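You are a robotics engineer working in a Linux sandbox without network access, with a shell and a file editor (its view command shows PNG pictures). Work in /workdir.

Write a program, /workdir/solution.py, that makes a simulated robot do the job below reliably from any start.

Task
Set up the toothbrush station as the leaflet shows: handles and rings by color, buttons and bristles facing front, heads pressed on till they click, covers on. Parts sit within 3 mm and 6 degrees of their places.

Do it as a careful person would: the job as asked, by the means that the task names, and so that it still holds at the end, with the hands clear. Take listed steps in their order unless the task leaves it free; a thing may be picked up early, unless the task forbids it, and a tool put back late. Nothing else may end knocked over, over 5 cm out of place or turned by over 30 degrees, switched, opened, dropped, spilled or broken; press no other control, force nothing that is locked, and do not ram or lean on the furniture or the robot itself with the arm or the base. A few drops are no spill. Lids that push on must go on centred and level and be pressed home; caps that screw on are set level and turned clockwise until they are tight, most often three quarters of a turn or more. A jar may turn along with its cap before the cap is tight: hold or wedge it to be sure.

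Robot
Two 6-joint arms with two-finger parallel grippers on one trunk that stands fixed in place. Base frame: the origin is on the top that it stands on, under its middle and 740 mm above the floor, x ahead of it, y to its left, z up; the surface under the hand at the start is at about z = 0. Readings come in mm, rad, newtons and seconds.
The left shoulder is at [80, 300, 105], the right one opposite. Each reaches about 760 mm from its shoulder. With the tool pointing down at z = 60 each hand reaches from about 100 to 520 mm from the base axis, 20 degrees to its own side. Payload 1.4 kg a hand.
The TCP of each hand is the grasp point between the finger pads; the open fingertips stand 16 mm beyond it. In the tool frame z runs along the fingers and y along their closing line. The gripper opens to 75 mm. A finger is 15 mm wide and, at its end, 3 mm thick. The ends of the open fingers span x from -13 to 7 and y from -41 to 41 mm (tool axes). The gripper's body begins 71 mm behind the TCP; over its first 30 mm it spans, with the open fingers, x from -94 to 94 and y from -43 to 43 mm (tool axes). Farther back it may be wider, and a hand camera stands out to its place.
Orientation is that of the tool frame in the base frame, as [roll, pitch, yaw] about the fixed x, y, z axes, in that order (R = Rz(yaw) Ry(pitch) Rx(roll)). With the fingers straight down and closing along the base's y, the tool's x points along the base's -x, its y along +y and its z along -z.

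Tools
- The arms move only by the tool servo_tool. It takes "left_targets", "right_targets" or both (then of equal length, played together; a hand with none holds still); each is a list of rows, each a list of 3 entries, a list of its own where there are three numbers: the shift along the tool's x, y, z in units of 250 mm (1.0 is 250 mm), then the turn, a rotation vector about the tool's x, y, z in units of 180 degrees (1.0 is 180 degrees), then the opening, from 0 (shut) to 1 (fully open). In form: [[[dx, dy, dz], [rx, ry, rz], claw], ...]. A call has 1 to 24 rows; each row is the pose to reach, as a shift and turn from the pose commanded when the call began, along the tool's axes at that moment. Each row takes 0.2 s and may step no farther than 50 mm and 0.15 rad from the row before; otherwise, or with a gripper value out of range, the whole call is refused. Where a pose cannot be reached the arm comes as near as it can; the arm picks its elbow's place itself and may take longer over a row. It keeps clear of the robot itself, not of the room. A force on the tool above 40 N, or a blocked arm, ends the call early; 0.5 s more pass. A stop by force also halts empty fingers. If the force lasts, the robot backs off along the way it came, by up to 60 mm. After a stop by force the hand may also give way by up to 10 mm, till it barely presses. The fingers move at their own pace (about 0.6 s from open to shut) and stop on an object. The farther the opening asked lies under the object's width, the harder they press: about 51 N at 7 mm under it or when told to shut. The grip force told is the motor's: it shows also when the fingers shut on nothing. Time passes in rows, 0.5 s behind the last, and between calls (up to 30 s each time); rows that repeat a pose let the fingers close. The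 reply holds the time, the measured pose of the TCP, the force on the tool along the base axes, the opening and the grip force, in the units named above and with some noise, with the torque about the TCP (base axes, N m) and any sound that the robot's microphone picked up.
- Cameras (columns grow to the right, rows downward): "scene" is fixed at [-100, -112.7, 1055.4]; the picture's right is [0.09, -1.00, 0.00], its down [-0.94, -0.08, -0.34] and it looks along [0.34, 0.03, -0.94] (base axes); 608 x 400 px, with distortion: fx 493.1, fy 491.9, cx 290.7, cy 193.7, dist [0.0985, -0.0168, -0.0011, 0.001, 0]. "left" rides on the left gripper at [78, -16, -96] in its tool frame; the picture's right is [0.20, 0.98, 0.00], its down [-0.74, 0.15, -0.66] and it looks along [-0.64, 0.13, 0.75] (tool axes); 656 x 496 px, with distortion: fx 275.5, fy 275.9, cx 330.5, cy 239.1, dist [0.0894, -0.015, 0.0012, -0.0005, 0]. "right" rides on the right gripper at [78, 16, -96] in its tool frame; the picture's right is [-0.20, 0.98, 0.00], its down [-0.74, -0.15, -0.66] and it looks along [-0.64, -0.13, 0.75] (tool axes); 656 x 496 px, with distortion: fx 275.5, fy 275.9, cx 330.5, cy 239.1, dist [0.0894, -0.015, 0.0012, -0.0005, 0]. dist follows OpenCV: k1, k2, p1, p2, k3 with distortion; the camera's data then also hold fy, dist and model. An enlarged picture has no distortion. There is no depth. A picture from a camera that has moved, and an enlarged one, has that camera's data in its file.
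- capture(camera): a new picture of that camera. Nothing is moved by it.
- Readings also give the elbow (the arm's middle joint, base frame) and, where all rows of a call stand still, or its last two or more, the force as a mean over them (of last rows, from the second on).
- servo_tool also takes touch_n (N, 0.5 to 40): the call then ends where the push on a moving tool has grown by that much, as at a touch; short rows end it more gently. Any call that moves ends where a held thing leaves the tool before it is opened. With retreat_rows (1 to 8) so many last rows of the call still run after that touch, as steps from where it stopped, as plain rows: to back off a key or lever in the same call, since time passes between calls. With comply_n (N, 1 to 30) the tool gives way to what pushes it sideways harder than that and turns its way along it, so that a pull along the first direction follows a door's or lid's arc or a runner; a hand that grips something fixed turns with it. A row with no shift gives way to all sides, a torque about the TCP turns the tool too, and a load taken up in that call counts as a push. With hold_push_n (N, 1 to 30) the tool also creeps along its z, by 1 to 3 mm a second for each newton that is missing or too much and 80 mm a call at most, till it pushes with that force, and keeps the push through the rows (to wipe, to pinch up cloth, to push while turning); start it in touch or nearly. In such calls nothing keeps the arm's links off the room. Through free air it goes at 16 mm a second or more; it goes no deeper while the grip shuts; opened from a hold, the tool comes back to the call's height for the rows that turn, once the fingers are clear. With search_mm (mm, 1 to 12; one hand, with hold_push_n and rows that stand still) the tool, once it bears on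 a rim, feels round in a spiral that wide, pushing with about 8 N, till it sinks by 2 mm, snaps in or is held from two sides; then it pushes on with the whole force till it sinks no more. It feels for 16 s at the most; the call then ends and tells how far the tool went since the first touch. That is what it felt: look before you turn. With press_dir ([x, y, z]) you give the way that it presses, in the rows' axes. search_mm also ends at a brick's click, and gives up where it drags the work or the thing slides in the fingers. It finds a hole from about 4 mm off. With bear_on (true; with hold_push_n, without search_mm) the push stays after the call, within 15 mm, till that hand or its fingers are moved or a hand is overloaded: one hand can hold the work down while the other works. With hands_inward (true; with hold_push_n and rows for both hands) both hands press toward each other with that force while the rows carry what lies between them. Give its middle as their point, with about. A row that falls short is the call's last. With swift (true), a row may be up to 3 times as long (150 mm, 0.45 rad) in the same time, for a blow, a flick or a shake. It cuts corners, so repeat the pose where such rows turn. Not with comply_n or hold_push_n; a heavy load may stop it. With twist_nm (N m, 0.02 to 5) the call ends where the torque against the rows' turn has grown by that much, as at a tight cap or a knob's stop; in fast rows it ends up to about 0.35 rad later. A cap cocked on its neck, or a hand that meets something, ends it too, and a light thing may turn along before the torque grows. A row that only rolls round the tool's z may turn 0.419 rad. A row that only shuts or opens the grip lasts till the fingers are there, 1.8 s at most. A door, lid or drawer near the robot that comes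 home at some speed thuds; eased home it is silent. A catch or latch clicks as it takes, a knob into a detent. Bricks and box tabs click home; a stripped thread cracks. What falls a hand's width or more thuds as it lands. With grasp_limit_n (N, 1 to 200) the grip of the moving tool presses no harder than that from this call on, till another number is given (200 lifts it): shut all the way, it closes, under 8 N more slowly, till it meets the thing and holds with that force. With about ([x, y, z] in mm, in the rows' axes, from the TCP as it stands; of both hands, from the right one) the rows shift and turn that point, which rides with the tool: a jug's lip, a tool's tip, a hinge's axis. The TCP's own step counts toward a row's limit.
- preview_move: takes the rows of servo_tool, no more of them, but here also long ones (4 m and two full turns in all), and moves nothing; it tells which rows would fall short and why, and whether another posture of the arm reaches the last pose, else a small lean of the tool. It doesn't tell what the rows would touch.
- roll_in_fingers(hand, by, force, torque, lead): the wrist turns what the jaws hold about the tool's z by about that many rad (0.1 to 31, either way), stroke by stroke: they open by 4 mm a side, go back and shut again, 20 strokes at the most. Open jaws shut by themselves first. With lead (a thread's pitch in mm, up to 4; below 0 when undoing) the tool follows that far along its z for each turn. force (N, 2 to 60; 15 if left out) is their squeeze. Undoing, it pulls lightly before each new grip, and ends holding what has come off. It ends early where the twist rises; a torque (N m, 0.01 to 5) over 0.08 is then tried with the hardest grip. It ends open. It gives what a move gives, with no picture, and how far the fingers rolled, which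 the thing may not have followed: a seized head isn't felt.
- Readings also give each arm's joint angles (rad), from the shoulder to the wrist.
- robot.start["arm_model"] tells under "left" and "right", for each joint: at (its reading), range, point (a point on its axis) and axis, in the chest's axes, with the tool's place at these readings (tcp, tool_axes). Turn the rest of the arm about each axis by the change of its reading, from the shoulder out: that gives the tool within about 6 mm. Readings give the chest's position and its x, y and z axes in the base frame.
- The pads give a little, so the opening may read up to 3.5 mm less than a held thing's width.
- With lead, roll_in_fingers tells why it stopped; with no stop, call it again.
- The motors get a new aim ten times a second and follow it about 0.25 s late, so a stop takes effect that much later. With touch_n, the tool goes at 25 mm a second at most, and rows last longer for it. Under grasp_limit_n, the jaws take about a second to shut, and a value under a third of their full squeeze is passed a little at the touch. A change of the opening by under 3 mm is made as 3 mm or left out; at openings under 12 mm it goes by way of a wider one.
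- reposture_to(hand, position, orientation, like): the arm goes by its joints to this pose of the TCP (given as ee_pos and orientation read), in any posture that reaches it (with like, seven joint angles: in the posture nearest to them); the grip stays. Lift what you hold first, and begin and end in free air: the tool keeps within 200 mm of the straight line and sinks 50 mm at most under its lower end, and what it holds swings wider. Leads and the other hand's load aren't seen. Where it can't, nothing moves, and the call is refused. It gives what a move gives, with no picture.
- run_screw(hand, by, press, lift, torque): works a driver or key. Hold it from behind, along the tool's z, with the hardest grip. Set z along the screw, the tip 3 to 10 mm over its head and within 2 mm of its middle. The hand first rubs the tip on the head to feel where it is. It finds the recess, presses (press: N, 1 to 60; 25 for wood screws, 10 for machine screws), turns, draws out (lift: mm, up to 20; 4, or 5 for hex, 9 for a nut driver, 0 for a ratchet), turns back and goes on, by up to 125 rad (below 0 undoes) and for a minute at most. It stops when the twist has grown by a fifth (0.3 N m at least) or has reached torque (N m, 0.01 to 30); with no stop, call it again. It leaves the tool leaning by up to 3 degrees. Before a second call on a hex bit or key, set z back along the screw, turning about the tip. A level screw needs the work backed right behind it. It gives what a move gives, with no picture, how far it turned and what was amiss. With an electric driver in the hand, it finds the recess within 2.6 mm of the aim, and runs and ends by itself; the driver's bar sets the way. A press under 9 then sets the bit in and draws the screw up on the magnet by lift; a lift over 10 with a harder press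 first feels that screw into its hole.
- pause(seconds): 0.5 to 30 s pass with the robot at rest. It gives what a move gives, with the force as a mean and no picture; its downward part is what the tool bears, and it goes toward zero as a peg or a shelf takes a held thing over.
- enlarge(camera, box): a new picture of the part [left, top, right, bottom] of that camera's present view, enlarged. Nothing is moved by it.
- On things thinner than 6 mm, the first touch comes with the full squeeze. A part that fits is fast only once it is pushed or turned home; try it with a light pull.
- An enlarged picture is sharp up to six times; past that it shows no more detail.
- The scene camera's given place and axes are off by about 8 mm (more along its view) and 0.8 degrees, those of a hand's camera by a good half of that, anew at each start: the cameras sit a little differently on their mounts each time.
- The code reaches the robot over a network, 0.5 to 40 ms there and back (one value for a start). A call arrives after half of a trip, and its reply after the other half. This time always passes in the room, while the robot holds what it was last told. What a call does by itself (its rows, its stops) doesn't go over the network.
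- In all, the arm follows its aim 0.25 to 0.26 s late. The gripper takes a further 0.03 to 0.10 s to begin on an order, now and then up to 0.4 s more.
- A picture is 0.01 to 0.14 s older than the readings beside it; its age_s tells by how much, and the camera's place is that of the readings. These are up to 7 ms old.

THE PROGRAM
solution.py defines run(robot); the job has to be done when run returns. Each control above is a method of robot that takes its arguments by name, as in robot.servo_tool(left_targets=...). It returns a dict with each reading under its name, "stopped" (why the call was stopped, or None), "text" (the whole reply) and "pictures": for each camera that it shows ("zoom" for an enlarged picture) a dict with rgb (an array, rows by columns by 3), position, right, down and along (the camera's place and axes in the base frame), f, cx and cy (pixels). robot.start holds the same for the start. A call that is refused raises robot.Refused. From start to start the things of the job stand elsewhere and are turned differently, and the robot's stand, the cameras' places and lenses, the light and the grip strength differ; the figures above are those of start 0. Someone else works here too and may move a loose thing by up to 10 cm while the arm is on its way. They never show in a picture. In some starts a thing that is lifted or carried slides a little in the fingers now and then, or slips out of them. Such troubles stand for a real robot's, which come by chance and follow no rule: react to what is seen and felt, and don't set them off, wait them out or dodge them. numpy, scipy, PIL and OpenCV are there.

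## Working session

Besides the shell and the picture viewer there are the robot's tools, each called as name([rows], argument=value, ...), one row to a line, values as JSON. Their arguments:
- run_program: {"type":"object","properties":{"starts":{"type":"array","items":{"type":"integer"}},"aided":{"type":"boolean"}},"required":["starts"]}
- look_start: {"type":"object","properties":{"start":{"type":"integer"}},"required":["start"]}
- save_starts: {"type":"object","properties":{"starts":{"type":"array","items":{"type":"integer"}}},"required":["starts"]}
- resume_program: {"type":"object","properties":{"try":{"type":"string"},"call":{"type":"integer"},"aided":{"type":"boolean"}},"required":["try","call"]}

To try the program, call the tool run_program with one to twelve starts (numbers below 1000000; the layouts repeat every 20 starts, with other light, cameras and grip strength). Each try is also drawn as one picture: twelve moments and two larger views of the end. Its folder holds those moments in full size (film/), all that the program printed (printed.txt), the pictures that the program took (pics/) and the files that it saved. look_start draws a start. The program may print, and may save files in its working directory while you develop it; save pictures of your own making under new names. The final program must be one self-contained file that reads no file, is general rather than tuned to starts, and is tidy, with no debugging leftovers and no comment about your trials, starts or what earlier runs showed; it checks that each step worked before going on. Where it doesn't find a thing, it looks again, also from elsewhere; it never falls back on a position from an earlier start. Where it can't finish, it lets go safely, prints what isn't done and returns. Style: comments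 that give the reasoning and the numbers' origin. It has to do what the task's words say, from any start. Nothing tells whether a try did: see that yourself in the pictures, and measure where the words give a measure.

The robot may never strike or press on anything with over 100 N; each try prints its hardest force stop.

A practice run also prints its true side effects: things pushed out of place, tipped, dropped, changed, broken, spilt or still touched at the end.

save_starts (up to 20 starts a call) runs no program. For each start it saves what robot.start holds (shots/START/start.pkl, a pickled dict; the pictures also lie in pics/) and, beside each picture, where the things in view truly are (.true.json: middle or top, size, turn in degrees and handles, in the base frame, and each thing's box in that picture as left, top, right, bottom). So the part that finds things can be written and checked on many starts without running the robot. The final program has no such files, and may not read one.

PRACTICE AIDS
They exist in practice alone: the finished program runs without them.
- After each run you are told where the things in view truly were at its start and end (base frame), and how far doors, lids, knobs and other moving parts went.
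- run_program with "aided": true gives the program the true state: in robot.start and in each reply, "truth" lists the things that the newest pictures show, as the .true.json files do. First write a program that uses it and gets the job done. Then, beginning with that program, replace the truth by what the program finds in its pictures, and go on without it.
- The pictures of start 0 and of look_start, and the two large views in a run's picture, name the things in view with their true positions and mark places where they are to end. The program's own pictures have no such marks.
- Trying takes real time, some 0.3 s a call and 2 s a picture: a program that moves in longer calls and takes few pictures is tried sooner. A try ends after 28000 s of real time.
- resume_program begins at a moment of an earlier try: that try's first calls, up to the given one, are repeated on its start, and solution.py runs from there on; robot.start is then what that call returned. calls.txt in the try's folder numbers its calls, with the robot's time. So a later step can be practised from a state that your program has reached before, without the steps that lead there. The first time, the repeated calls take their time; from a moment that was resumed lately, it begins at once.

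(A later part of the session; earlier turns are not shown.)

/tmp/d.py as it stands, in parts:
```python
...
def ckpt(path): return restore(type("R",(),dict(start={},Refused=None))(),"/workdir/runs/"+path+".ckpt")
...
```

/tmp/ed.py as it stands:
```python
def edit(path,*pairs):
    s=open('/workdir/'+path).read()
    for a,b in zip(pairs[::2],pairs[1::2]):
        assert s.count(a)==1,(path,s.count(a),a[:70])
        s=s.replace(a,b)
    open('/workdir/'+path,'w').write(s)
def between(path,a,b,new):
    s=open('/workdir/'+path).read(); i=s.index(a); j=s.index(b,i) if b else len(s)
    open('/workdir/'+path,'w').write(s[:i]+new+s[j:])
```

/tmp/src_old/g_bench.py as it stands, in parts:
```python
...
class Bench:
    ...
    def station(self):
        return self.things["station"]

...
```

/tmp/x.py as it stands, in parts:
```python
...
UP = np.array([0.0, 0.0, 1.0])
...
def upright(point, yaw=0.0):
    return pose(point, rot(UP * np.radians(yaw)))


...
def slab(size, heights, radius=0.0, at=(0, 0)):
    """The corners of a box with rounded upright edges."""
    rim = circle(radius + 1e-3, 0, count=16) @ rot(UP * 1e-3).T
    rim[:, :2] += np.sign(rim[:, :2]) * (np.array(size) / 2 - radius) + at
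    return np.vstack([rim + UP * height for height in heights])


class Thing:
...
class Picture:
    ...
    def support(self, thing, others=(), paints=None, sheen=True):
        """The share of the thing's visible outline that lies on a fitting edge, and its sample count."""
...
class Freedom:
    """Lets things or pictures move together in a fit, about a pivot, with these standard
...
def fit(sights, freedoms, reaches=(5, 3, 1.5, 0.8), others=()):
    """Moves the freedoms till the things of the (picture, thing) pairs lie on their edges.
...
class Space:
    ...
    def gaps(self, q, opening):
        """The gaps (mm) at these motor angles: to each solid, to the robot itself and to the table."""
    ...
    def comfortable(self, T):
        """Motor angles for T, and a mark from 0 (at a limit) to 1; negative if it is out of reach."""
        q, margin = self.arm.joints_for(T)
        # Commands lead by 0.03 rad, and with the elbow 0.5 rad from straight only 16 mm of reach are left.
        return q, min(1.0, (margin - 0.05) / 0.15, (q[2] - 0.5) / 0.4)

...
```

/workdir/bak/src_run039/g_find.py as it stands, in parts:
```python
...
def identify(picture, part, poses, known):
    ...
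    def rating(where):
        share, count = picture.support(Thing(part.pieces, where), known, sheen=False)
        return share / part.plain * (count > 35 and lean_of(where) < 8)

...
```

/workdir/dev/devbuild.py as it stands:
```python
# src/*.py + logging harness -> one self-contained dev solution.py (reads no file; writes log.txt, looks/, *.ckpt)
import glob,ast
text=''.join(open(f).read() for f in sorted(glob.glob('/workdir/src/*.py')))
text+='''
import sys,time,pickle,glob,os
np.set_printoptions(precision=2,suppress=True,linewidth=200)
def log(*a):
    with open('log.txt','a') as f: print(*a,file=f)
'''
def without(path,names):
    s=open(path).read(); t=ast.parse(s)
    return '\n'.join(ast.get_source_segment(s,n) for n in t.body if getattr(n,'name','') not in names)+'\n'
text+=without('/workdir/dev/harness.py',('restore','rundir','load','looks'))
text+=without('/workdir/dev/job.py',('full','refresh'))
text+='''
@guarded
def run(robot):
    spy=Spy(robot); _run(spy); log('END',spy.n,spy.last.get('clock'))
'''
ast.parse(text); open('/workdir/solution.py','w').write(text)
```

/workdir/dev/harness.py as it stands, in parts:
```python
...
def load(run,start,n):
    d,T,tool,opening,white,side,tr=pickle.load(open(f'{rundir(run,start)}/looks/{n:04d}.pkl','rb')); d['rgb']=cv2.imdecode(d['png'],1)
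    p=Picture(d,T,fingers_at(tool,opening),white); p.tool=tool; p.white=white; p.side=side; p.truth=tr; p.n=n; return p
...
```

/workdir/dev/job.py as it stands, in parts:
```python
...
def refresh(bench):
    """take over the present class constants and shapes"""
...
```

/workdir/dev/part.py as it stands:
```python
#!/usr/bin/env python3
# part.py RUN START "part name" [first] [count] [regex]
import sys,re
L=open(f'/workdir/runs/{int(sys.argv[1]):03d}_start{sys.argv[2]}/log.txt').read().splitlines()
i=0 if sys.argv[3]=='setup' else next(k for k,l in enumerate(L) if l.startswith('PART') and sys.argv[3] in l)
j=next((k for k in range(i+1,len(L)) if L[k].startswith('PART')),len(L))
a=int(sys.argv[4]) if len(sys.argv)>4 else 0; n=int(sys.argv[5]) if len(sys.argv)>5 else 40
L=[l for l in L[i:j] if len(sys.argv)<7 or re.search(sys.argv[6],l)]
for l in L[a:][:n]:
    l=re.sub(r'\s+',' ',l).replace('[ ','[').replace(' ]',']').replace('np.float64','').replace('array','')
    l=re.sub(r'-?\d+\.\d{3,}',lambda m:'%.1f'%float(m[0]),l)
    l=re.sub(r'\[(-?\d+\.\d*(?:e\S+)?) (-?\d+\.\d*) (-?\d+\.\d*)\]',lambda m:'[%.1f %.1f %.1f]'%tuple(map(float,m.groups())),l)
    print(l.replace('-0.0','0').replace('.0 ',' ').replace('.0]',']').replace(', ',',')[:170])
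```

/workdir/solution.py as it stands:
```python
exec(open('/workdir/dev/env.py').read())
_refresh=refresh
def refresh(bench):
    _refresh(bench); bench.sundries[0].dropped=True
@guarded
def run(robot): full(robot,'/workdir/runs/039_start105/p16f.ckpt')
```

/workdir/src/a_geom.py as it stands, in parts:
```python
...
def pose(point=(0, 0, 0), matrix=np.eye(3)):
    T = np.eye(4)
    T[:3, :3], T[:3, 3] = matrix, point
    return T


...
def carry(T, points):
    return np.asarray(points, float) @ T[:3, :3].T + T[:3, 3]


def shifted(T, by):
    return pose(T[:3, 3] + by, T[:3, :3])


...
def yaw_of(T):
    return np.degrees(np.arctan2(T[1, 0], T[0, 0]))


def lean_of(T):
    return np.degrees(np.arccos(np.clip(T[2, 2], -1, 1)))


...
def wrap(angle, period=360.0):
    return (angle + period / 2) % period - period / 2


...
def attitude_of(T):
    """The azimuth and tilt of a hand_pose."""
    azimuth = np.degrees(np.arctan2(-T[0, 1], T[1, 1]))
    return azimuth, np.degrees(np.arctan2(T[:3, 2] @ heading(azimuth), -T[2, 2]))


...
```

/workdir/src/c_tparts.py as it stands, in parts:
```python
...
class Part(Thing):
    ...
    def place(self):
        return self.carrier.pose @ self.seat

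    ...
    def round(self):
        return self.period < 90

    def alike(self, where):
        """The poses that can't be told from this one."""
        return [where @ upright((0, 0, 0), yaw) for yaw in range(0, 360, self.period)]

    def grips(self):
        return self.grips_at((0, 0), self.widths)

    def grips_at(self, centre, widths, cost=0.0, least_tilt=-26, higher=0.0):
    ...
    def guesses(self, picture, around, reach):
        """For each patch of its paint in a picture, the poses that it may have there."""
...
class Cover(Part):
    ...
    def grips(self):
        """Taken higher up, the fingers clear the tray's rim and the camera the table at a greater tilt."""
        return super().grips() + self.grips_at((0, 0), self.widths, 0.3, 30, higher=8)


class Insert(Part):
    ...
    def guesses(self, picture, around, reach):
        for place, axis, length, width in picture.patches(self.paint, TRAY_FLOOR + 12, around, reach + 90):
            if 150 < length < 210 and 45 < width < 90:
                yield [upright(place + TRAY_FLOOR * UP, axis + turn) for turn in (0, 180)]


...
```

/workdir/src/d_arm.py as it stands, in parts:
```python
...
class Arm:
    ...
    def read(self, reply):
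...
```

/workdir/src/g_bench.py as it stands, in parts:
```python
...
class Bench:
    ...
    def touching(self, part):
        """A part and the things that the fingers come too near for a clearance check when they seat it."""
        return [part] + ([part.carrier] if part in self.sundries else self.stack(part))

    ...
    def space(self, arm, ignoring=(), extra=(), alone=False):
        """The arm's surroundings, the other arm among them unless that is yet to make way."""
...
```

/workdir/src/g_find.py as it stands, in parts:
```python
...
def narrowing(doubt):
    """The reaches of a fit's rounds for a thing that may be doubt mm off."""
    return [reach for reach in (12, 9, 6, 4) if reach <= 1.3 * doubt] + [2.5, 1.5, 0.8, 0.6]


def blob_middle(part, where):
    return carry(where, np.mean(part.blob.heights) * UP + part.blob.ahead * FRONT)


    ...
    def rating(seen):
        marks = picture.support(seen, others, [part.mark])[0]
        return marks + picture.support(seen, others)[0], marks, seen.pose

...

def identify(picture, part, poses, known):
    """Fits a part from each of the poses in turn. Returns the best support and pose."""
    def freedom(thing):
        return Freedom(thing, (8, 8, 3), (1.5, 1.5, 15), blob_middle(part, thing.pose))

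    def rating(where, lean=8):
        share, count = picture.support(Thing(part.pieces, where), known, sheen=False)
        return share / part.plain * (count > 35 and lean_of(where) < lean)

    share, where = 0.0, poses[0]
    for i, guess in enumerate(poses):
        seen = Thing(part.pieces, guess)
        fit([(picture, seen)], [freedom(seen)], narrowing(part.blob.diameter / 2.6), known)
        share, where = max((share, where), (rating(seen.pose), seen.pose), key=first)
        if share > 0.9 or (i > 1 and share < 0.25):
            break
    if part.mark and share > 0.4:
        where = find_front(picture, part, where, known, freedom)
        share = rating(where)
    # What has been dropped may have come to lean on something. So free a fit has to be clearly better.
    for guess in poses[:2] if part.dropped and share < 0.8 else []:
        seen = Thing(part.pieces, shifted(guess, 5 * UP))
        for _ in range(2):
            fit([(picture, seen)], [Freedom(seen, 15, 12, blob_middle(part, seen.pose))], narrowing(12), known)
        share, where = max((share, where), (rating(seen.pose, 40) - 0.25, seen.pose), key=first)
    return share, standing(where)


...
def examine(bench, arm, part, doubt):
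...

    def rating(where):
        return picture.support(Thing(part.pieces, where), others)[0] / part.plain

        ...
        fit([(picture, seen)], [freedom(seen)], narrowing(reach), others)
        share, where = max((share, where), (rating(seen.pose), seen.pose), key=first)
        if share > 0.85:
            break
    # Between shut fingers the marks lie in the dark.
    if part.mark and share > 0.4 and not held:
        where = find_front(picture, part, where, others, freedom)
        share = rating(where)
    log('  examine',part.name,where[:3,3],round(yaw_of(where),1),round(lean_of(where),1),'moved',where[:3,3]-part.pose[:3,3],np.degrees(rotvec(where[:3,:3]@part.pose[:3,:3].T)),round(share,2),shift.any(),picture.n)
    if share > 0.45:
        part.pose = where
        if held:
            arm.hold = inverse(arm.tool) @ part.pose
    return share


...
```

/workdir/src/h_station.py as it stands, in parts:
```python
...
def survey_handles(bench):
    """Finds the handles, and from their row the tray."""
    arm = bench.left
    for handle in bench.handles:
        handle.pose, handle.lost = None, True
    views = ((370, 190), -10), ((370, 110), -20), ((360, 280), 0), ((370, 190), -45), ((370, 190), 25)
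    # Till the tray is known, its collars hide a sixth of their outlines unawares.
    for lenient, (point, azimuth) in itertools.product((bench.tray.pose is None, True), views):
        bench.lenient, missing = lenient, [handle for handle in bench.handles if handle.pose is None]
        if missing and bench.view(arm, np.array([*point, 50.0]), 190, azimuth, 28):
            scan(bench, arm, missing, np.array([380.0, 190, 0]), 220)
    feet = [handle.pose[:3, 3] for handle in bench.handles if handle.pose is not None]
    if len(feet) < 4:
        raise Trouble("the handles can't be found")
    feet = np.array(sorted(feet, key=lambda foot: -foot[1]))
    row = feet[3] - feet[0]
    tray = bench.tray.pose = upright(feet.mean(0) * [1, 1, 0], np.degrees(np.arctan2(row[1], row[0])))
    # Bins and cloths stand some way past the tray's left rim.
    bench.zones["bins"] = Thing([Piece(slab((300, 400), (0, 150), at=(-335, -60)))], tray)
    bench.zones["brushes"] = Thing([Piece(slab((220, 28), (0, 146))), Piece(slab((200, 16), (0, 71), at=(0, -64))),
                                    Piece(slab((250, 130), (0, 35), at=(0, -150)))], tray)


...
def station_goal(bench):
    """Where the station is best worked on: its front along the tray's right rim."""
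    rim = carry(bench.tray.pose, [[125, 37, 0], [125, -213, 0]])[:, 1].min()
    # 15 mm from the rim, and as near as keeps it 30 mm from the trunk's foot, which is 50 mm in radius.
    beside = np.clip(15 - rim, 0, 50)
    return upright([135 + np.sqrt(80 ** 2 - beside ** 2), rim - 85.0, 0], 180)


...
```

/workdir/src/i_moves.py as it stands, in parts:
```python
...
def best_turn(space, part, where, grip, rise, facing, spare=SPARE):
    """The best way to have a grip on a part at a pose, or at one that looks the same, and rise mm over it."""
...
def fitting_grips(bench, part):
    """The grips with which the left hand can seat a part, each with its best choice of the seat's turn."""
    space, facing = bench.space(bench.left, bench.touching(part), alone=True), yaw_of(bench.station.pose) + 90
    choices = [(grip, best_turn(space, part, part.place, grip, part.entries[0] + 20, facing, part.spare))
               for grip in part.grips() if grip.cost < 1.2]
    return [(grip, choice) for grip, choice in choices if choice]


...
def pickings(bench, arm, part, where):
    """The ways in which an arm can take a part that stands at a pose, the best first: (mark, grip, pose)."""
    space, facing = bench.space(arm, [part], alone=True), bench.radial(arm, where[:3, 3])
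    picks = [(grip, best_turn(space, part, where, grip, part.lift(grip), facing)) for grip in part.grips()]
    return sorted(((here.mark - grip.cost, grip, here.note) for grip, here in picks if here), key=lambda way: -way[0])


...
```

View /workdir/v/a.png

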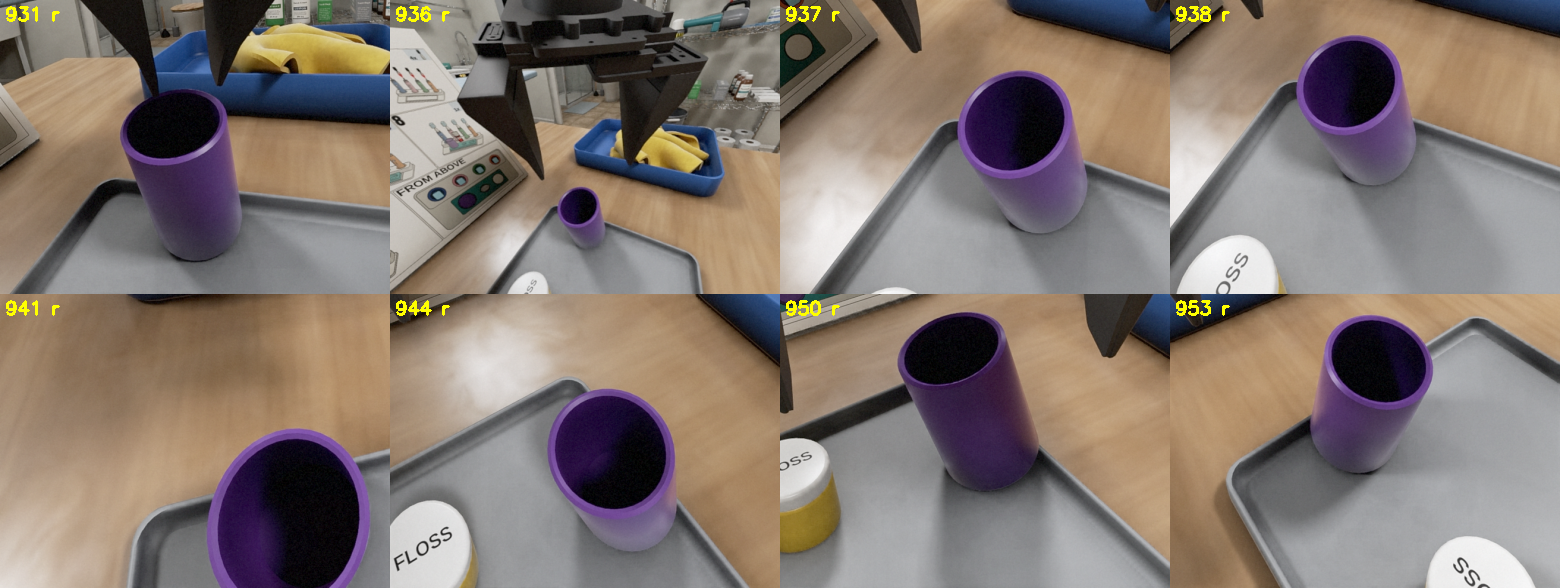

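```bash
cd /workdir && cat > /tmp/l3.py <<'EOF'
exec(open('/workdir/dev/env.py').read())
from plot import *
B=ckpt('039_start111/p16'); refresh(B); part=B.sundries[1]; part.dropped=True; known=[t for t in B.things if t is not part]
for n in (936,940,943,946,949,952,957):
    p=load(39,111,n); c=load(39,111,n+1)
    for poses in list(part.guesses(p,np.array([240,-545,0.]),170))[:1]:
        sh,T=identify(c,part,poses,known); print(n,round(sh,2),carry(T,36*UP),T[:3,2],round(lean_of(T),1))
        if sh>.62: best=T
part.pose=best
for a in B.arms: print(a.side,[(round(m,1),np.round(attitude_of(w@gr.pose))) for m,gr,w in pickings(B,a,part,part.pose)[:4]])
EOF
python3 /tmp/l3.py; python3 dev/part.py 039 107 "cover of the orange brush" | cut -c1-150 | head -14; python3 dev/part.py 039 111 "cover of the orange brush" | cut -c1-150 | head -14; python3 dev/part.py 039 100 "cover of the orange brush" | cut -c1-150 | head -12;  python3 dev/part.py 039 102 "cover of the blue brush" | cut -c1-150 | head -8; python3 dev/part.py 039 102 "tumbler" | cut -c1-150 | head -24
```

```text
936 0.2 [ 285.03 -552.53   41.13] [0. 0. 1.] 0.0
940 0.29 [ 273.85 -526.43   38.52] [0. 0. 1.] 0.0
943 0.78 [ 247.29 -545.33   45.86] [-0.03  0.27  0.96] 15.5
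946 1.0 [ 245.62 -542.71   42.26] [0. 0. 1.] 0.0
949 0.84 [ 244.08 -544.15   48.6 ] [0.02 0.26 0.97] 15.2
952 0.87 [ 246.43 -544.08   48.35] [0.02 0.26 0.96] 15.4
957 0.1 [ 224.44 -554.26   38.52] [0. 0. 1.] 0.0
left []
right [(np.float64(2.0), array([-58.,  47.])), (np.float64(1.8), array([-58.,  43.])), (np.float64(1.8), array([-58.,  51.])), (np.float64(1.7), array([-58.,  39.]))]
PART cover of the orange brush
 restage right cover of the orange brush 4.2 ((180.0),(46.0)) [259 121.2 4] -150.0
 TROUBLE the right arm finds no clear way 840
 restage right cover of the orange brush 3.3 ((180.0),(46.0)) [259 121.2 4] -150.0
 TROUBLE the right arm finds no clear way 841
 restage left cover of the orange brush 3.2 ((180.0),(22.0)) [303 165.2 4] 180.0
 round 1 of 1 [0.7 -0.9 1.2] [-0.1 0 0.1] [] 0.1 844
 examine cover of the orange brush [209.8 303.3 4.7] -80.9 0.6 moved [-0.4 0.3 -0.2] [0 0.5 -0.1] 0.99 False 845
 examine cover of the orange brush [209.4 302.8 4.5] -80.8 0.8 moved [-0.4 -0.5 -0.2] [0 0.2 0.1] 1 False 848
 gripped 21.8 [0.1 -0.4 0.2] ((99.2),(21.9)) 33.0
 examine cover of the orange brush [206.7 303.4 46.3] -80.8 0.6 moved [-1 0.2 -0.1] [-0.2 -0.2 0] 1 False 852
 round 0 of 0 [0 0 0] [0 0 0] [] 0 854
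 examine cover of the orange brush [303.3 165.3 48] 180 0.7 moved [0.7 0 -0.5] [-0.5 -0.5 0] 1 False 855
 plan 3.11 ((90.0),(34.0)) ((-89.8),(33.4))
PART cover of the orange brush
 restage left cover of the orange brush 4.2 ((90.0),(-14.0)) [325 241.9 4] -60.0
 round 1 of 1 [10 3.1 0.4] [0 -0.1 0] [] 0.9 789
 examine cover of the orange brush [186.1 278.2 6] -92 1 moved [-0.3 0.2 0.2] [0 0.9 0.2] 1 False 790
 TROUBLE the cover of the orange brush can't be reached from this side 790
 restage left cover of the orange brush 2.5 ((90.0),(-18.0)) [325 241.9 4] -60.0
 round 1 of 1 [9.4 3.8 0] [0 -0.1 0] [] 0.8 793
 examine cover of the orange brush [185.3 278.1 6] -91.8 1.3 moved [0 0.2 0] [-0.2 0.3 0] 1 False 794
 examine cover of the orange brush [185.9 278.3 5.5] -91.9 1.2 moved [0.5 0.2 -0.5] [0 -0.1 -0.1] 1 False 797
 gripped 18.9 [0.5 0.6 0] ((-1.9),(-18.1)) 30.0
 examine cover of the orange brush [187.1 278 48] -91.6 0.7 moved [-0.1 0.3 0.1] [0.1 -0.3 0.3] 0.99 False 802
 round 0 of 0 [0 0 0] [0 0 0] [] 0 804
 examine cover of the orange brush [325.2 241.6 51.9] -59.5 0.1 moved [-0.1 0 0.3] [0.2 0 0.2] 0.99 False 805
 plan 3.43 ((90.0),(34.0)) ((-89.8),(33.8))
PART cover of the orange brush
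 restage left cover of the orange brush 5.5 ((90.0),(-2.0)) [325 233.5 4] -120.0
 round 0 of 1 [0 -0.1 0] [0 0 0] [] 0 732
 examine cover of the orange brush [206.5 254.7 5.4] -155.3 0.2 moved [-22.6 -12.2 0.1] [0.1 -0.1 -5] 0.04 True 733
 TROUBLE the cover of the orange brush isn't where it was 733
 round 0 of 0 [0 0 0] [0 0 0] [] 0 737
 scan cover of the orange brush [237.11 198.96] 0.99 (([240.48,196.58,1.79]),-149) 738
 round 1 of 1 [-0.6 0.6 1.4] [0 0 0] [] 0.1 739
 plan 3.03 ((90.0),(34.0)) ((-89.4),(34.9))
 round 2 of 2 [-1.6 2.3 1.1] [-0.7 0 0.2] [([0.78,-0.88,0.08])] 0.6 742
 examine cover of the orange brush [241.2 195.6 2.4] -149.4 0.3 moved [0.4 -0.6 0.3] [-0.1 0.3 -0.2] 0.99 False 743
 examine cover of the orange brush [241.4 195.4 2.4] -149.2 0.3 moved [0.1 -0.2 -0.1] [0 0 0.2] 0.99 False 746
PART cover of the blue brush
 TROUBLE the place of the cover of the blue brush is out of reach 742
 TROUBLE the place of the cover of the blue brush is out of reach 743
 plan 0.69 ((90.0),(46.0)) ((-92.2),(45.9))
 round 5 of 5 [-0.1 -1.1 1.9] [-0.4 -0.1 0.1] [([1.34,08,0.1])] 1 746
 examine cover of the blue brush [219.2 80.9 3.5] -122.6 0.1 moved [-1.1 0.8 0.7] [-0.1 0 0.8] 0.97 False 747
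 examine cover of the blue brush [219.3 80 3.5] -123.5 0.1 moved [0 -0.9 0.1] [-0.1 0.1 -0.9] 0.98 False 750
 gripped 18.7 [0.9 -0.8 1] ((-33.8),(45.4)) 38
PART tumbler
 restage right tumbler 7.3 ((90.0),(34.0)) [281 70.5 4] -30.0
 round 0 of 1 [-5 -2.5 -1.6] [0 -0.1 0] [] 0 996
 examine tumbler [319.3 -619 4.1] -145.9 1.2 moved [-9.1 -10.2 -2.8] [1.1 0.4 -1.9] 0.21 True 997
 TROUBLE the tumbler isn't where it was 997
 round 1 of 1 [-2.6 -0.9 0.5] [0 0 0] [] 0.2 1001
 scan tumbler [252.38 -594.12] 1.21 (([253.88,-608.08,8.73]),161) 1002
 round 2 of 2 [-0.2 -0.1 0.6] [0.3 -0.3 0.1] [] 0.5 1003
 restage right tumbler 7.4 ((90.0),(34.0)) [281 70.5 4] -30.0
 round 2 of 2 [-3.5 1.2 1.3] [0.3 -0.2 0.1] [] 0.8 1006
 examine tumbler [253.5 -607.6 8.8] -157.6 0.8 moved [0.1 0.2 0.5] [-0.4 -0.2 -3.2] 1.08 False 1007
 examine tumbler [254 -606.2 7.9] -159 0.4 moved [0.6 1.4 -0.8] [0.6 0.1 -1.4] 1 False 1011
 gripped 47.6 [0 -0.7 -0.1] ((-69.3),(33.7)) 65.8
 examine tumbler [254 -607.3 50.6] -159 1.8 moved [0.4 -0.8 0.1] [-1.5 -0.2 0.1] 1 False 1017
 round 0 of 0 [0 0 0] [0 0 0] [] 0 1020
 examine tumbler [277.4 67.9 49.4] -29.7 0.9 moved [-1 -1.4 1.6] [-0.5 0.1 0] 1.09 False 1021
 plan 3.49 ((90.0),(34.0)) ((-91.9),(34.1))
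 round 3 of 3 [1.1 -0.9 2.9] [-0.3 -0.3 0.2] [([2.57,-0.3 ,01])] 1.2 1030
 examine tumbler [287.4 74.6 4.6] -139.6 0.2 moved [2.2 0.3 0.6] [-0.1 -0.2 -4.2] 1.21 False 1031
 examine tumbler [286.7 75 3.9] -139.3 0.9 moved [-0.7 0.3 -0.7] [0.8 0.2 0.3] 1.04 False 1035
 gripped 47.2 [-0.5 0.4 -0.3] ((-49.3),(34.4)) 65.8
 examine tumbler [286.7 75.5 49.6] -139.4 0.7 moved [0 0.1 1.7] [-0.7 -0.5 0] 0.9 False 1041
 post ((0.68),([110.89,-42.55,105.86]),((53.0),(20.0)))
 round 4 of 7 [2.2 -0.6 -2.5] [-1.6 -0.4 0.2] [] 0 1045
```

```bash
cd /workdir && cat > /tmp/r1.py <<'EOF'
exec(open('/workdir/dev/env.py').read())
from plot import *
B=ckpt('039_start102/p11'); refresh(B); part=B.covers[0]
print(B.station.pose[:3,3],yaw_of(B.station.pose),station_goal(B)[:3,3],part.place[:3,3])
sp=B.space(B.left,B.touching(part),alone=True)
for g in part.grips()+part.grips_at((0,0),{0:20},0,50-0)+[]:
    for al in part.alike(part.place):
        T=al@g.pose; az,t=attitude_of(T)
        if abs(wrap(az+90))<100 and t>28:
            r=[]
            for h in (0,46.5):
                q,m=sp.comfortable(shifted(T,h*UP)); gp=sp.gaps(q,g.width+8); i=gp.argmin(); r.append((round(m,2),round(gp[i],1),(sp.middles[i].round().tolist() if i<len(sp.solids) else ['own','camera','table'][i-len(sp.solids)]),q.round(2).tolist()))
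            print(round(az),round(t),round(g.cost,2),*r)
print(B.left.chain.limits.T)
EOF
python3 /tmp/r1.py | sed 's/np.float64//g' | cut -c1-230
```

```text
[ 210.09 -111.54    0.  ] 178.45553542370882 [ 200.65 -115.72    0.  ] [ 306.   -147.73  172.8 ]
-92 30 0.13 (-7.0, (19.5), [330.0, 436.0, 75.0], [1.01, 0.96, 0.12, 1.59, 1.27, -0.52]) (-7.0, (18.0), [330.0, 436.0, 75.0], [1.01, 0.89, 0.12, 1.65, 1.27, -0.52])
-92 34 0.0 (-7.0, (16.0), [330.0, 436.0, 75.0], [1.0, 0.86, 0.3, 1.45, 1.22, -0.52]) (-7.0, (16.6), [330.0, 436.0, 75.0], [1.0, 0.88, 0.12, 1.6, 1.23, -0.51])
-92 38 0.13 ((0.34), (10.4), [330.0, 436.0, 75.0], [0.98, 0.69, 0.64, 1.22, 1.18, -0.51]) (-7.0, (15.2), [330.0, 436.0, 75.0], [0.98, 0.88, 0.12, 1.55, 1.18, -0.51])
-92 42 0.27 ((0.92), (6.0), [330.0, 436.0, 75.0], [0.97, 0.57, 0.87, 1.05, 1.14, -0.5]) (-7.0, (12.0), [330.0, 436.0, 75.0], [0.97, 0.79, 0.27, 1.42, 1.14, -0.5])
-92 46 0.4 (1.0, (3.0), [330.0, 436.0, 75.0], [0.95, 0.49, 1.04, 0.9, 1.1, -0.49]) ((0.35), (6.1), [330.0, 436.0, 75.0], [0.95, 0.61, 0.64, 1.18, 1.1, -0.48])
-2 30 1.13 (-7.0, (8.2), [178.0, -146.0, 188.0], [1.15, 0.99, 0.12, 1.76, 2.01, 1.07]) (-7.0, (25.0), [209.0, -150.0, 18.0], [1.15, 0.92, 0.12, 1.82, 2.01, 1.07])
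178 30 1.13 (-7.0, (21.5), [330.0, 436.0, 75.0], [0.99, 1.07, 0.12, 2.23, 1.13, -2.24]) (-7.0, (19.3), [330.0, 436.0, 75.0], [0.99, 1.01, 0.12, 2.28, 1.13, -2.23])
-2 34 1.0 (-7.0, (7.8), [115.0, -145.0, 188.0], [1.17, 0.99, 0.12, 1.74, 2.08, 1.07]) (-7.0, (25.0), [209.0, -150.0, 18.0], [1.18, 0.92, 0.12, 1.8, 2.08, 1.07])
178 34 1.0 (-7.0, (21.0), [330.0, 436.0, 75.0], [0.97, 1.09, 0.12, 2.26, 1.08, -2.27]) (-7.0, (18.9), [330.0, 436.0, 75.0], [0.97, 1.03, 0.12, 2.31, 1.09, -2.27])
-2 38 1.13 (-7.0, (7.6), [176.0, -139.0, 193.0], [1.2, 0.99, 0.12, 1.71, 2.15, 1.08]) (-7.0, (20.6), [115.0, -145.0, 188.0], [1.2, 0.92, 0.12, 1.77, 2.15, 1.08])
178 38 1.13 (-7.0, (20.6), [330.0, 436.0, 75.0], [0.95, 1.1, 0.12, 2.3, 1.04, -2.31]) (-7.0, (18.6), [330.0, 436.0, 75.0], [0.95, 1.04, 0.12, 2.35, 1.05, -2.31])
-2 42 1.27 (-7.0, (4.0), [178.0, -146.0, 188.0], [1.22, 0.99, 0.12, 1.69, 2.22, 1.08]) (-7.0, (13.7), [115.0, -145.0, 188.0], [1.22, 0.92, 0.12, 1.75, 2.22, 1.08])
178 42 1.27 (-7.0, (20.2), [330.0, 436.0, 75.0], [0.93, 1.12, 0.12, 2.34, 1.0, -2.36]) (-7.0, (18.3), [330.0, 436.0, 75.0], [0.93, 1.06, 0.12, 2.39, 1.01, -2.35])
-2 46 1.4 (-7.0, (3.9), [176.0, -139.0, 196.0], [1.24, 0.92, 0.26, 1.59, 2.29, 1.08]) (-7.0, (9.9), [115.0, -145.0, 188.0], [1.24, 0.92, 0.12, 1.72, 2.29, 1.08])
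178 46 1.4 (-7.0, (19.9), [330.0, 436.0, 75.0], [0.92, 1.14, 0.12, 2.39, 0.97, -2.4]) (-7.0, (18.0), [330.0, 436.0, 75.0], [0.92, 1.08, 0.12, 2.43, 0.97, -2.39])
-92 30 0.43 (-7.0, (19.3), [330.0, 436.0, 75.0], [1.01, 0.95, 0.12, 1.6, 1.27, -0.52]) (-7.0, (17.8), [330.0, 436.0, 75.0], [1.01, 0.88, 0.12, 1.66, 1.27, -0.52])
-92 34 0.3 (-7.0, (15.9), [330.0, 436.0, 75.0], [1.0, 0.86, 0.29, 1.47, 1.22, -0.52]) (-7.0, (16.4), [330.0, 436.0, 75.0], [1.0, 0.87, 0.12, 1.61, 1.23, -0.51])
-92 38 0.43 ((0.06), (11.6), [330.0, 436.0, 75.0], [0.98, 0.73, 0.52, 1.29, 1.18, -0.51]) (-7.0, (14.9), [330.0, 436.0, 75.0], [0.98, 0.86, 0.12, 1.56, 1.18, -0.51])
-92 42 0.57 ((0.75), (6.6), [330.0, 436.0, 75.0], [0.97, 0.59, 0.8, 1.1, 1.14, -0.5]) (-7.0, (18.6), [330.0, 436.0, 75.0], [0.97, 1.02, -0.22, 1.68, 1.14, -0.5])
-92 46 0.7 (1.0, (3.0), [330.0, 436.0, 75.0], [0.95, 0.5, 0.99, 0.94, 1.1, -0.48]) ((0.04), (7.4), [330.0, 436.0, 75.0], [0.95, 0.66, 0.52, 1.25, 1.1, -0.48])
-2 30 1.43 (-7.0, (12.7), [178.0, -146.0, 188.0], [1.15, 0.98, 0.12, 1.77, 2.01, 1.07]) (-7.0, (25.0), [209.0, -150.0, 18.0], [1.15, 0.91, 0.12, 1.83, 2.01, 1.07])
178 30 1.43 (-7.0, (21.1), [330.0, 436.0, 75.0], [0.99, 1.06, 0.12, 2.23, 1.13, -2.24]) (-7.0, (18.9), [330.0, 436.0, 75.0], [0.99, 1.0, 0.12, 2.29, 1.14, -2.23])
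-2 34 1.3 (-7.0, (8.6), [115.0, -145.0, 188.0], [1.17, 0.97, 0.12, 1.75, 2.08, 1.07]) (-7.0, (25.0), [209.0, -150.0, 18.0], [1.18, 0.91, 0.12, 1.81, 2.08, 1.07])
178 34 1.3 (-7.0, (20.7), [330.0, 436.0, 75.0], [0.97, 1.08, 0.12, 2.27, 1.08, -2.27]) (-7.0, (18.5), [330.0, 436.0, 75.0], [0.97, 1.02, 0.12, 2.32, 1.09, -2.27])
-2 38 1.43 (-7.0, (8.2), [118.0, -139.0, 196.0], [1.2, 0.97, 0.12, 1.72, 2.15, 1.08]) (-7.0, (25.0), [209.0, -150.0, 18.0], [1.2, 0.91, 0.12, 1.78, 2.15, 1.08])
178 38 1.43 (-7.0, (20.3), [330.0, 436.0, 75.0], [0.95, 1.09, 0.12, 2.31, 1.04, -2.31]) (-7.0, (18.2), [330.0, 436.0, 75.0], [0.95, 1.03, 0.12, 2.36, 1.05, -2.31])
-2 42 1.57 (-7.0, (7.3), [178.0, -146.0, 188.0], [1.22, 0.98, 0.12, 1.7, 2.22, 1.08]) (-7.0, (18.0), [115.0, -145.0, 188.0], [1.22, 0.91, 0.12, 1.76, 2.22, 1.08])
178 42 1.57 (-7.0, (19.9), [330.0, 436.0, 75.0], [0.93, 1.11, 0.12, 2.35, 1.0, -2.36]) (-7.0, (17.9), [330.0, 436.0, 75.0], [0.93, 1.05, 0.12, 2.4, 1.01, -2.35])
-2 46 1.7 (-7.0, (4.5), [178.0, -146.0, 188.0], [1.24, 0.98, 0.12, 1.67, 2.29, 1.08]) (-7.0, (12.3), [115.0, -145.0, 188.0], [1.24, 0.91, 0.12, 1.73, 2.29, 1.08])
178 46 1.7 (-7.0, (19.6), [330.0, 436.0, 75.0], [0.92, 1.13, 0.12, 2.4, 0.97, -2.4]) (-7.0, (17.7), [330.0, 436.0, 75.0], [0.92, 1.07, 0.12, 2.44, 0.98, -2.39])
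[[-2.58 -1.54  0.03 -1.54  0.03 -2.06]
 [ 3.02  2.06  3.05  1.54  3.11  2.06]]
```

```bash
cd /workdir && ls shots/2/ shots/2/pics | head; python3 - <<'EOF'
import cv2,glob,numpy as np
ims=[]
for s in range(20):
    f=glob.glob(f'/workdir/shots/{s}/pics/*scene.png')[0]; im=cv2.imread(f); im=cv2.resize(im,(395,260),interpolation=cv2.INTER_AREA); cv2.putText(im,str(s),(5,20),0,.7,(0,255,255),2); ims.append(im)
cv2.imwrite('/workdir/v/a.png',np.vstack([np.hstack(ims[i:i+4]) for i in range(0,20,4)]))
EOF
```

```text
shots/2/:
pics
start.pkl

shots/2/pics:
000_left.json
000_left.png
000_left.true.json
000_right.json
000_right.png
```

View /workdir/v/a.png

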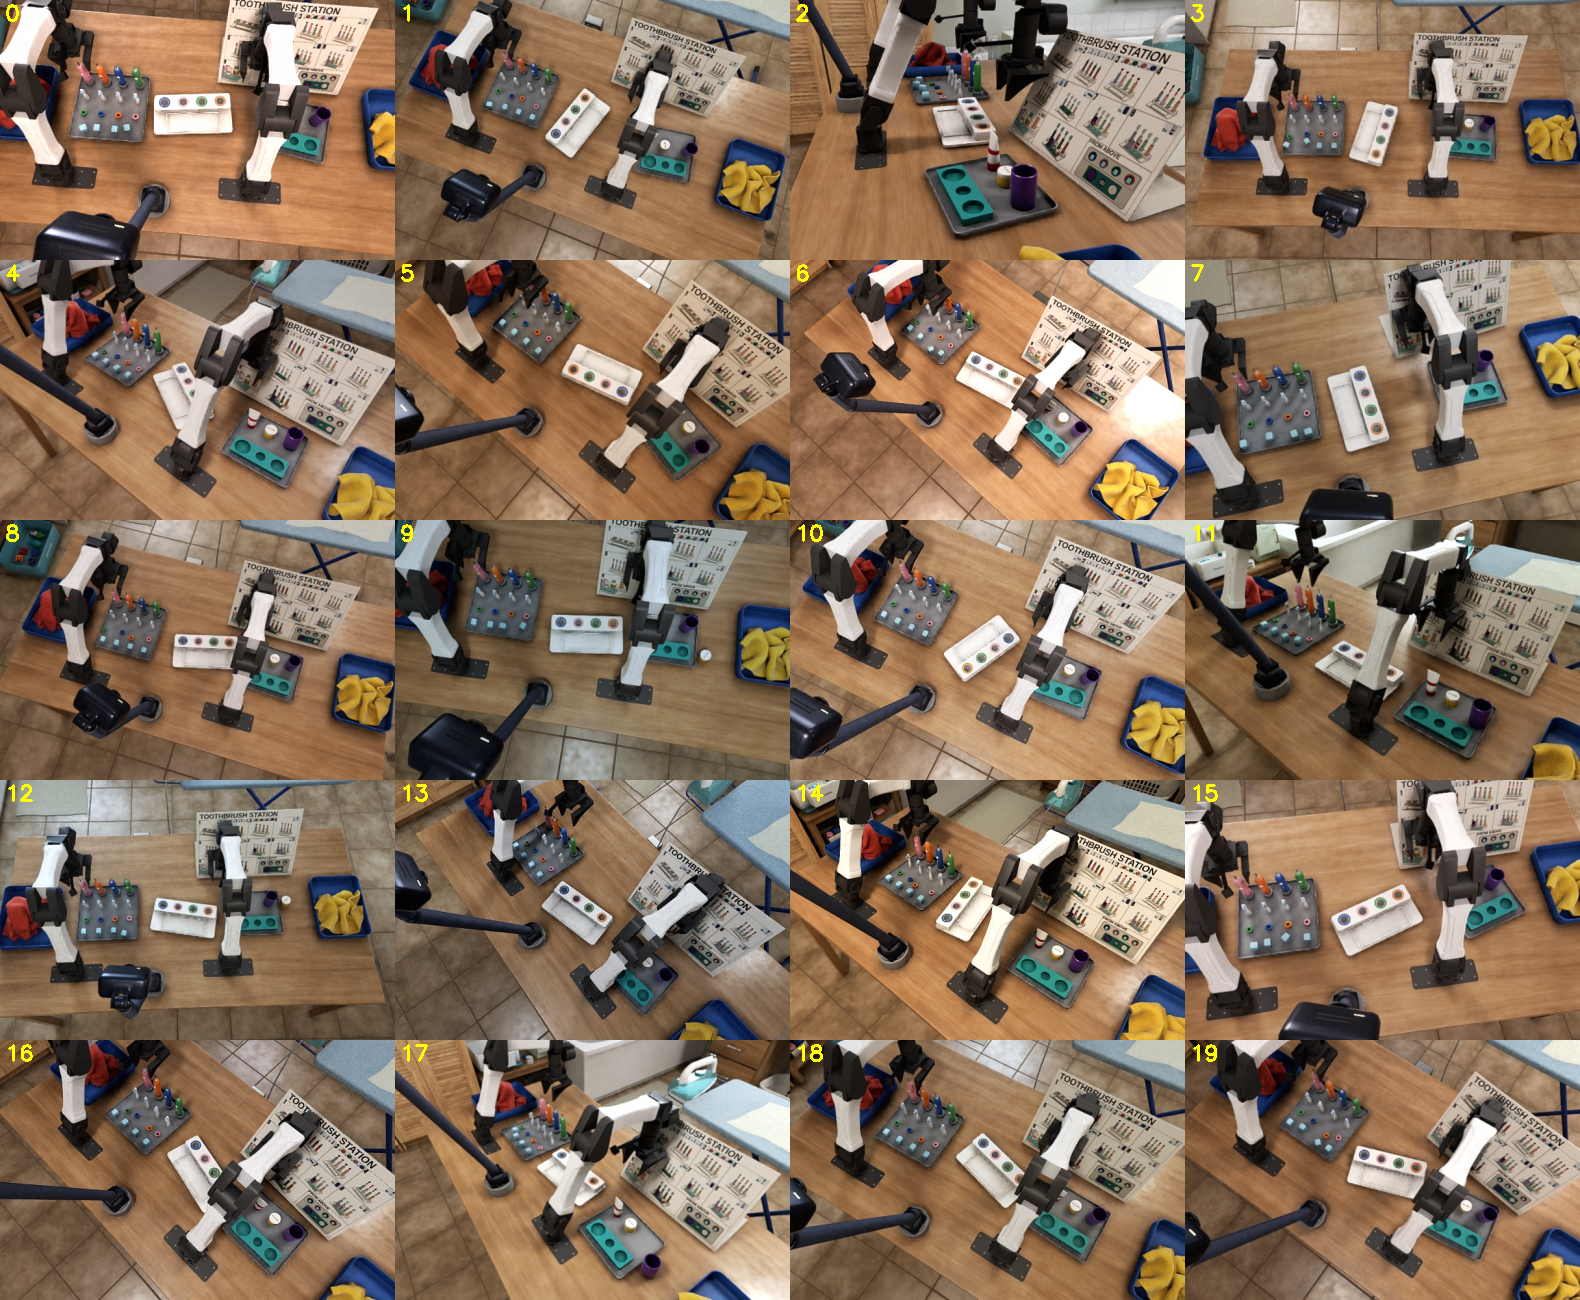

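```bash
cd /workdir && cat > /tmp/e3.py <<'EOF'
exec(open('/workdir/dev/ed.py').read())
edit('src/h_station.py','slab((300, 400), (0, 150), at','slab((300, 400), (0, 135), at')
edit('src/i_moves.py','''    choices = [(grip, best_turn(space, part, part.place, grip, part.entries[0] + 20, facing, part.spare))
''','''    rise = part.entries[0] + (10 if bench.lenient else 20)
    choices = [(grip, best_turn(space, part, part.place, grip, rise, facing, part.spare))
''')
edit('src/g_find.py','''def identify(picture''','''def leaning(picture, part, guess, others):
    """Fits a part that may have come to lean on something. Returns a support and the pose.

    So free a fit has to be clearly better than an upright one, so its support is marked down."""
    seen = Thing(part.pieces, shifted(guess, 5 * UP))
    for _ in range(2):
        fit([(picture, seen)], [Freedom(seen, 15, 12, blob_middle(part, seen.pose))], narrowing(12), others)
    share, count = picture.support(seen, others, sheen=False)
    return share / part.plain * (count > 35 and lean_of(seen.pose) < 40) - 0.2, seen.pose


def identify(picture''','''    def rating(where, lean=8):''','''    def rating(where):''','lean_of(where) < lean)','lean_of(where) < 8)',
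'''    # What has been dropped may have come to lean on something. So free a fit has to be clearly better.
    for guess in poses[:2] if part.dropped and share < 0.8 else []:
        seen = Thing(part.pieces, shifted(guess, 5 * UP))
        for _ in range(2):
            fit([(picture, seen)], [Freedom(seen, 15, 12, blob_middle(part, seen.pose))], narrowing(12), known)
        share, where = max((share, where), (rating(seen.pose, 40) - 0.25, seen.pose), key=first)
''','''    if part.dropped and share < 0.8:
        share, where = max((share, where), *(leaning(picture, part, guess, known) for guess in poses[:2]), key=first)
''','''    log('  examine',''','''    if part.dropped and share < 0.8 and not held:
        share, where = max((share, where), leaning(picture, part, part.pose, others), key=first)
    log('  examine',''')
edit('src/h_station.py','hide a sixth of their outlines unawares.','hide a sixth of the handles\' outlines unawares.')
EOF
python3 /tmp/e3.py && python3 dev/build.py /tmp/x.py && cat >> /tmp/l3.py <<'EOF'
for n in (984,989):
    c=load(39,111,n); print(n,[ (round(s,2),carry(T,36*UP),T[:3,2]) for s,T in [leaning(c,part,upright([246,-540,7],-151),known)]])
EOF
python3 /tmp/l3.py | cut -c1-200
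```

```text
2512 lines; too long: []
unused globals []
936 0.2 [ 285.03 -552.53   41.13] [0. 0. 1.] 0.0
940 0.29 [ 273.85 -526.43   38.52] [0. 0. 1.] 0.0
943 0.83 [ 247.29 -545.33   45.86] [-0.03  0.27  0.96] 15.5
946 1.05 [ 245.62 -542.71   42.26] [0. 0. 1.] 0.0
949 0.89 [ 244.08 -544.15   48.6 ] [0.02 0.26 0.97] 15.2
952 0.92 [ 246.43 -544.08   48.35] [0.02 0.26 0.96] 15.4
957 0.11 [ 249.82 -548.74   21.  ] [-0.4  -0.04  0.92] 23.5
left []
right [(np.float64(2.0), array([-58.,  47.])), (np.float64(1.8), array([-58.,  43.])), (np.float64(1.8), array([-58.,  51.])), (np.float64(1.7), array([-58.,  39.]))]
984 [(np.float64(1.01), array([ 245.06, -542.77,   47.44]), array([0.01, 0.27, 0.96]))]
989 [(np.float64(0.83), array([ 245.19, -542.79,   46.44]), array([0.01, 0.27, 0.96]))]
```

```bash
cd /workdir && python3 dev/devbuild.py && cp -r src bak/src_run041
```

```text
(no output)
```

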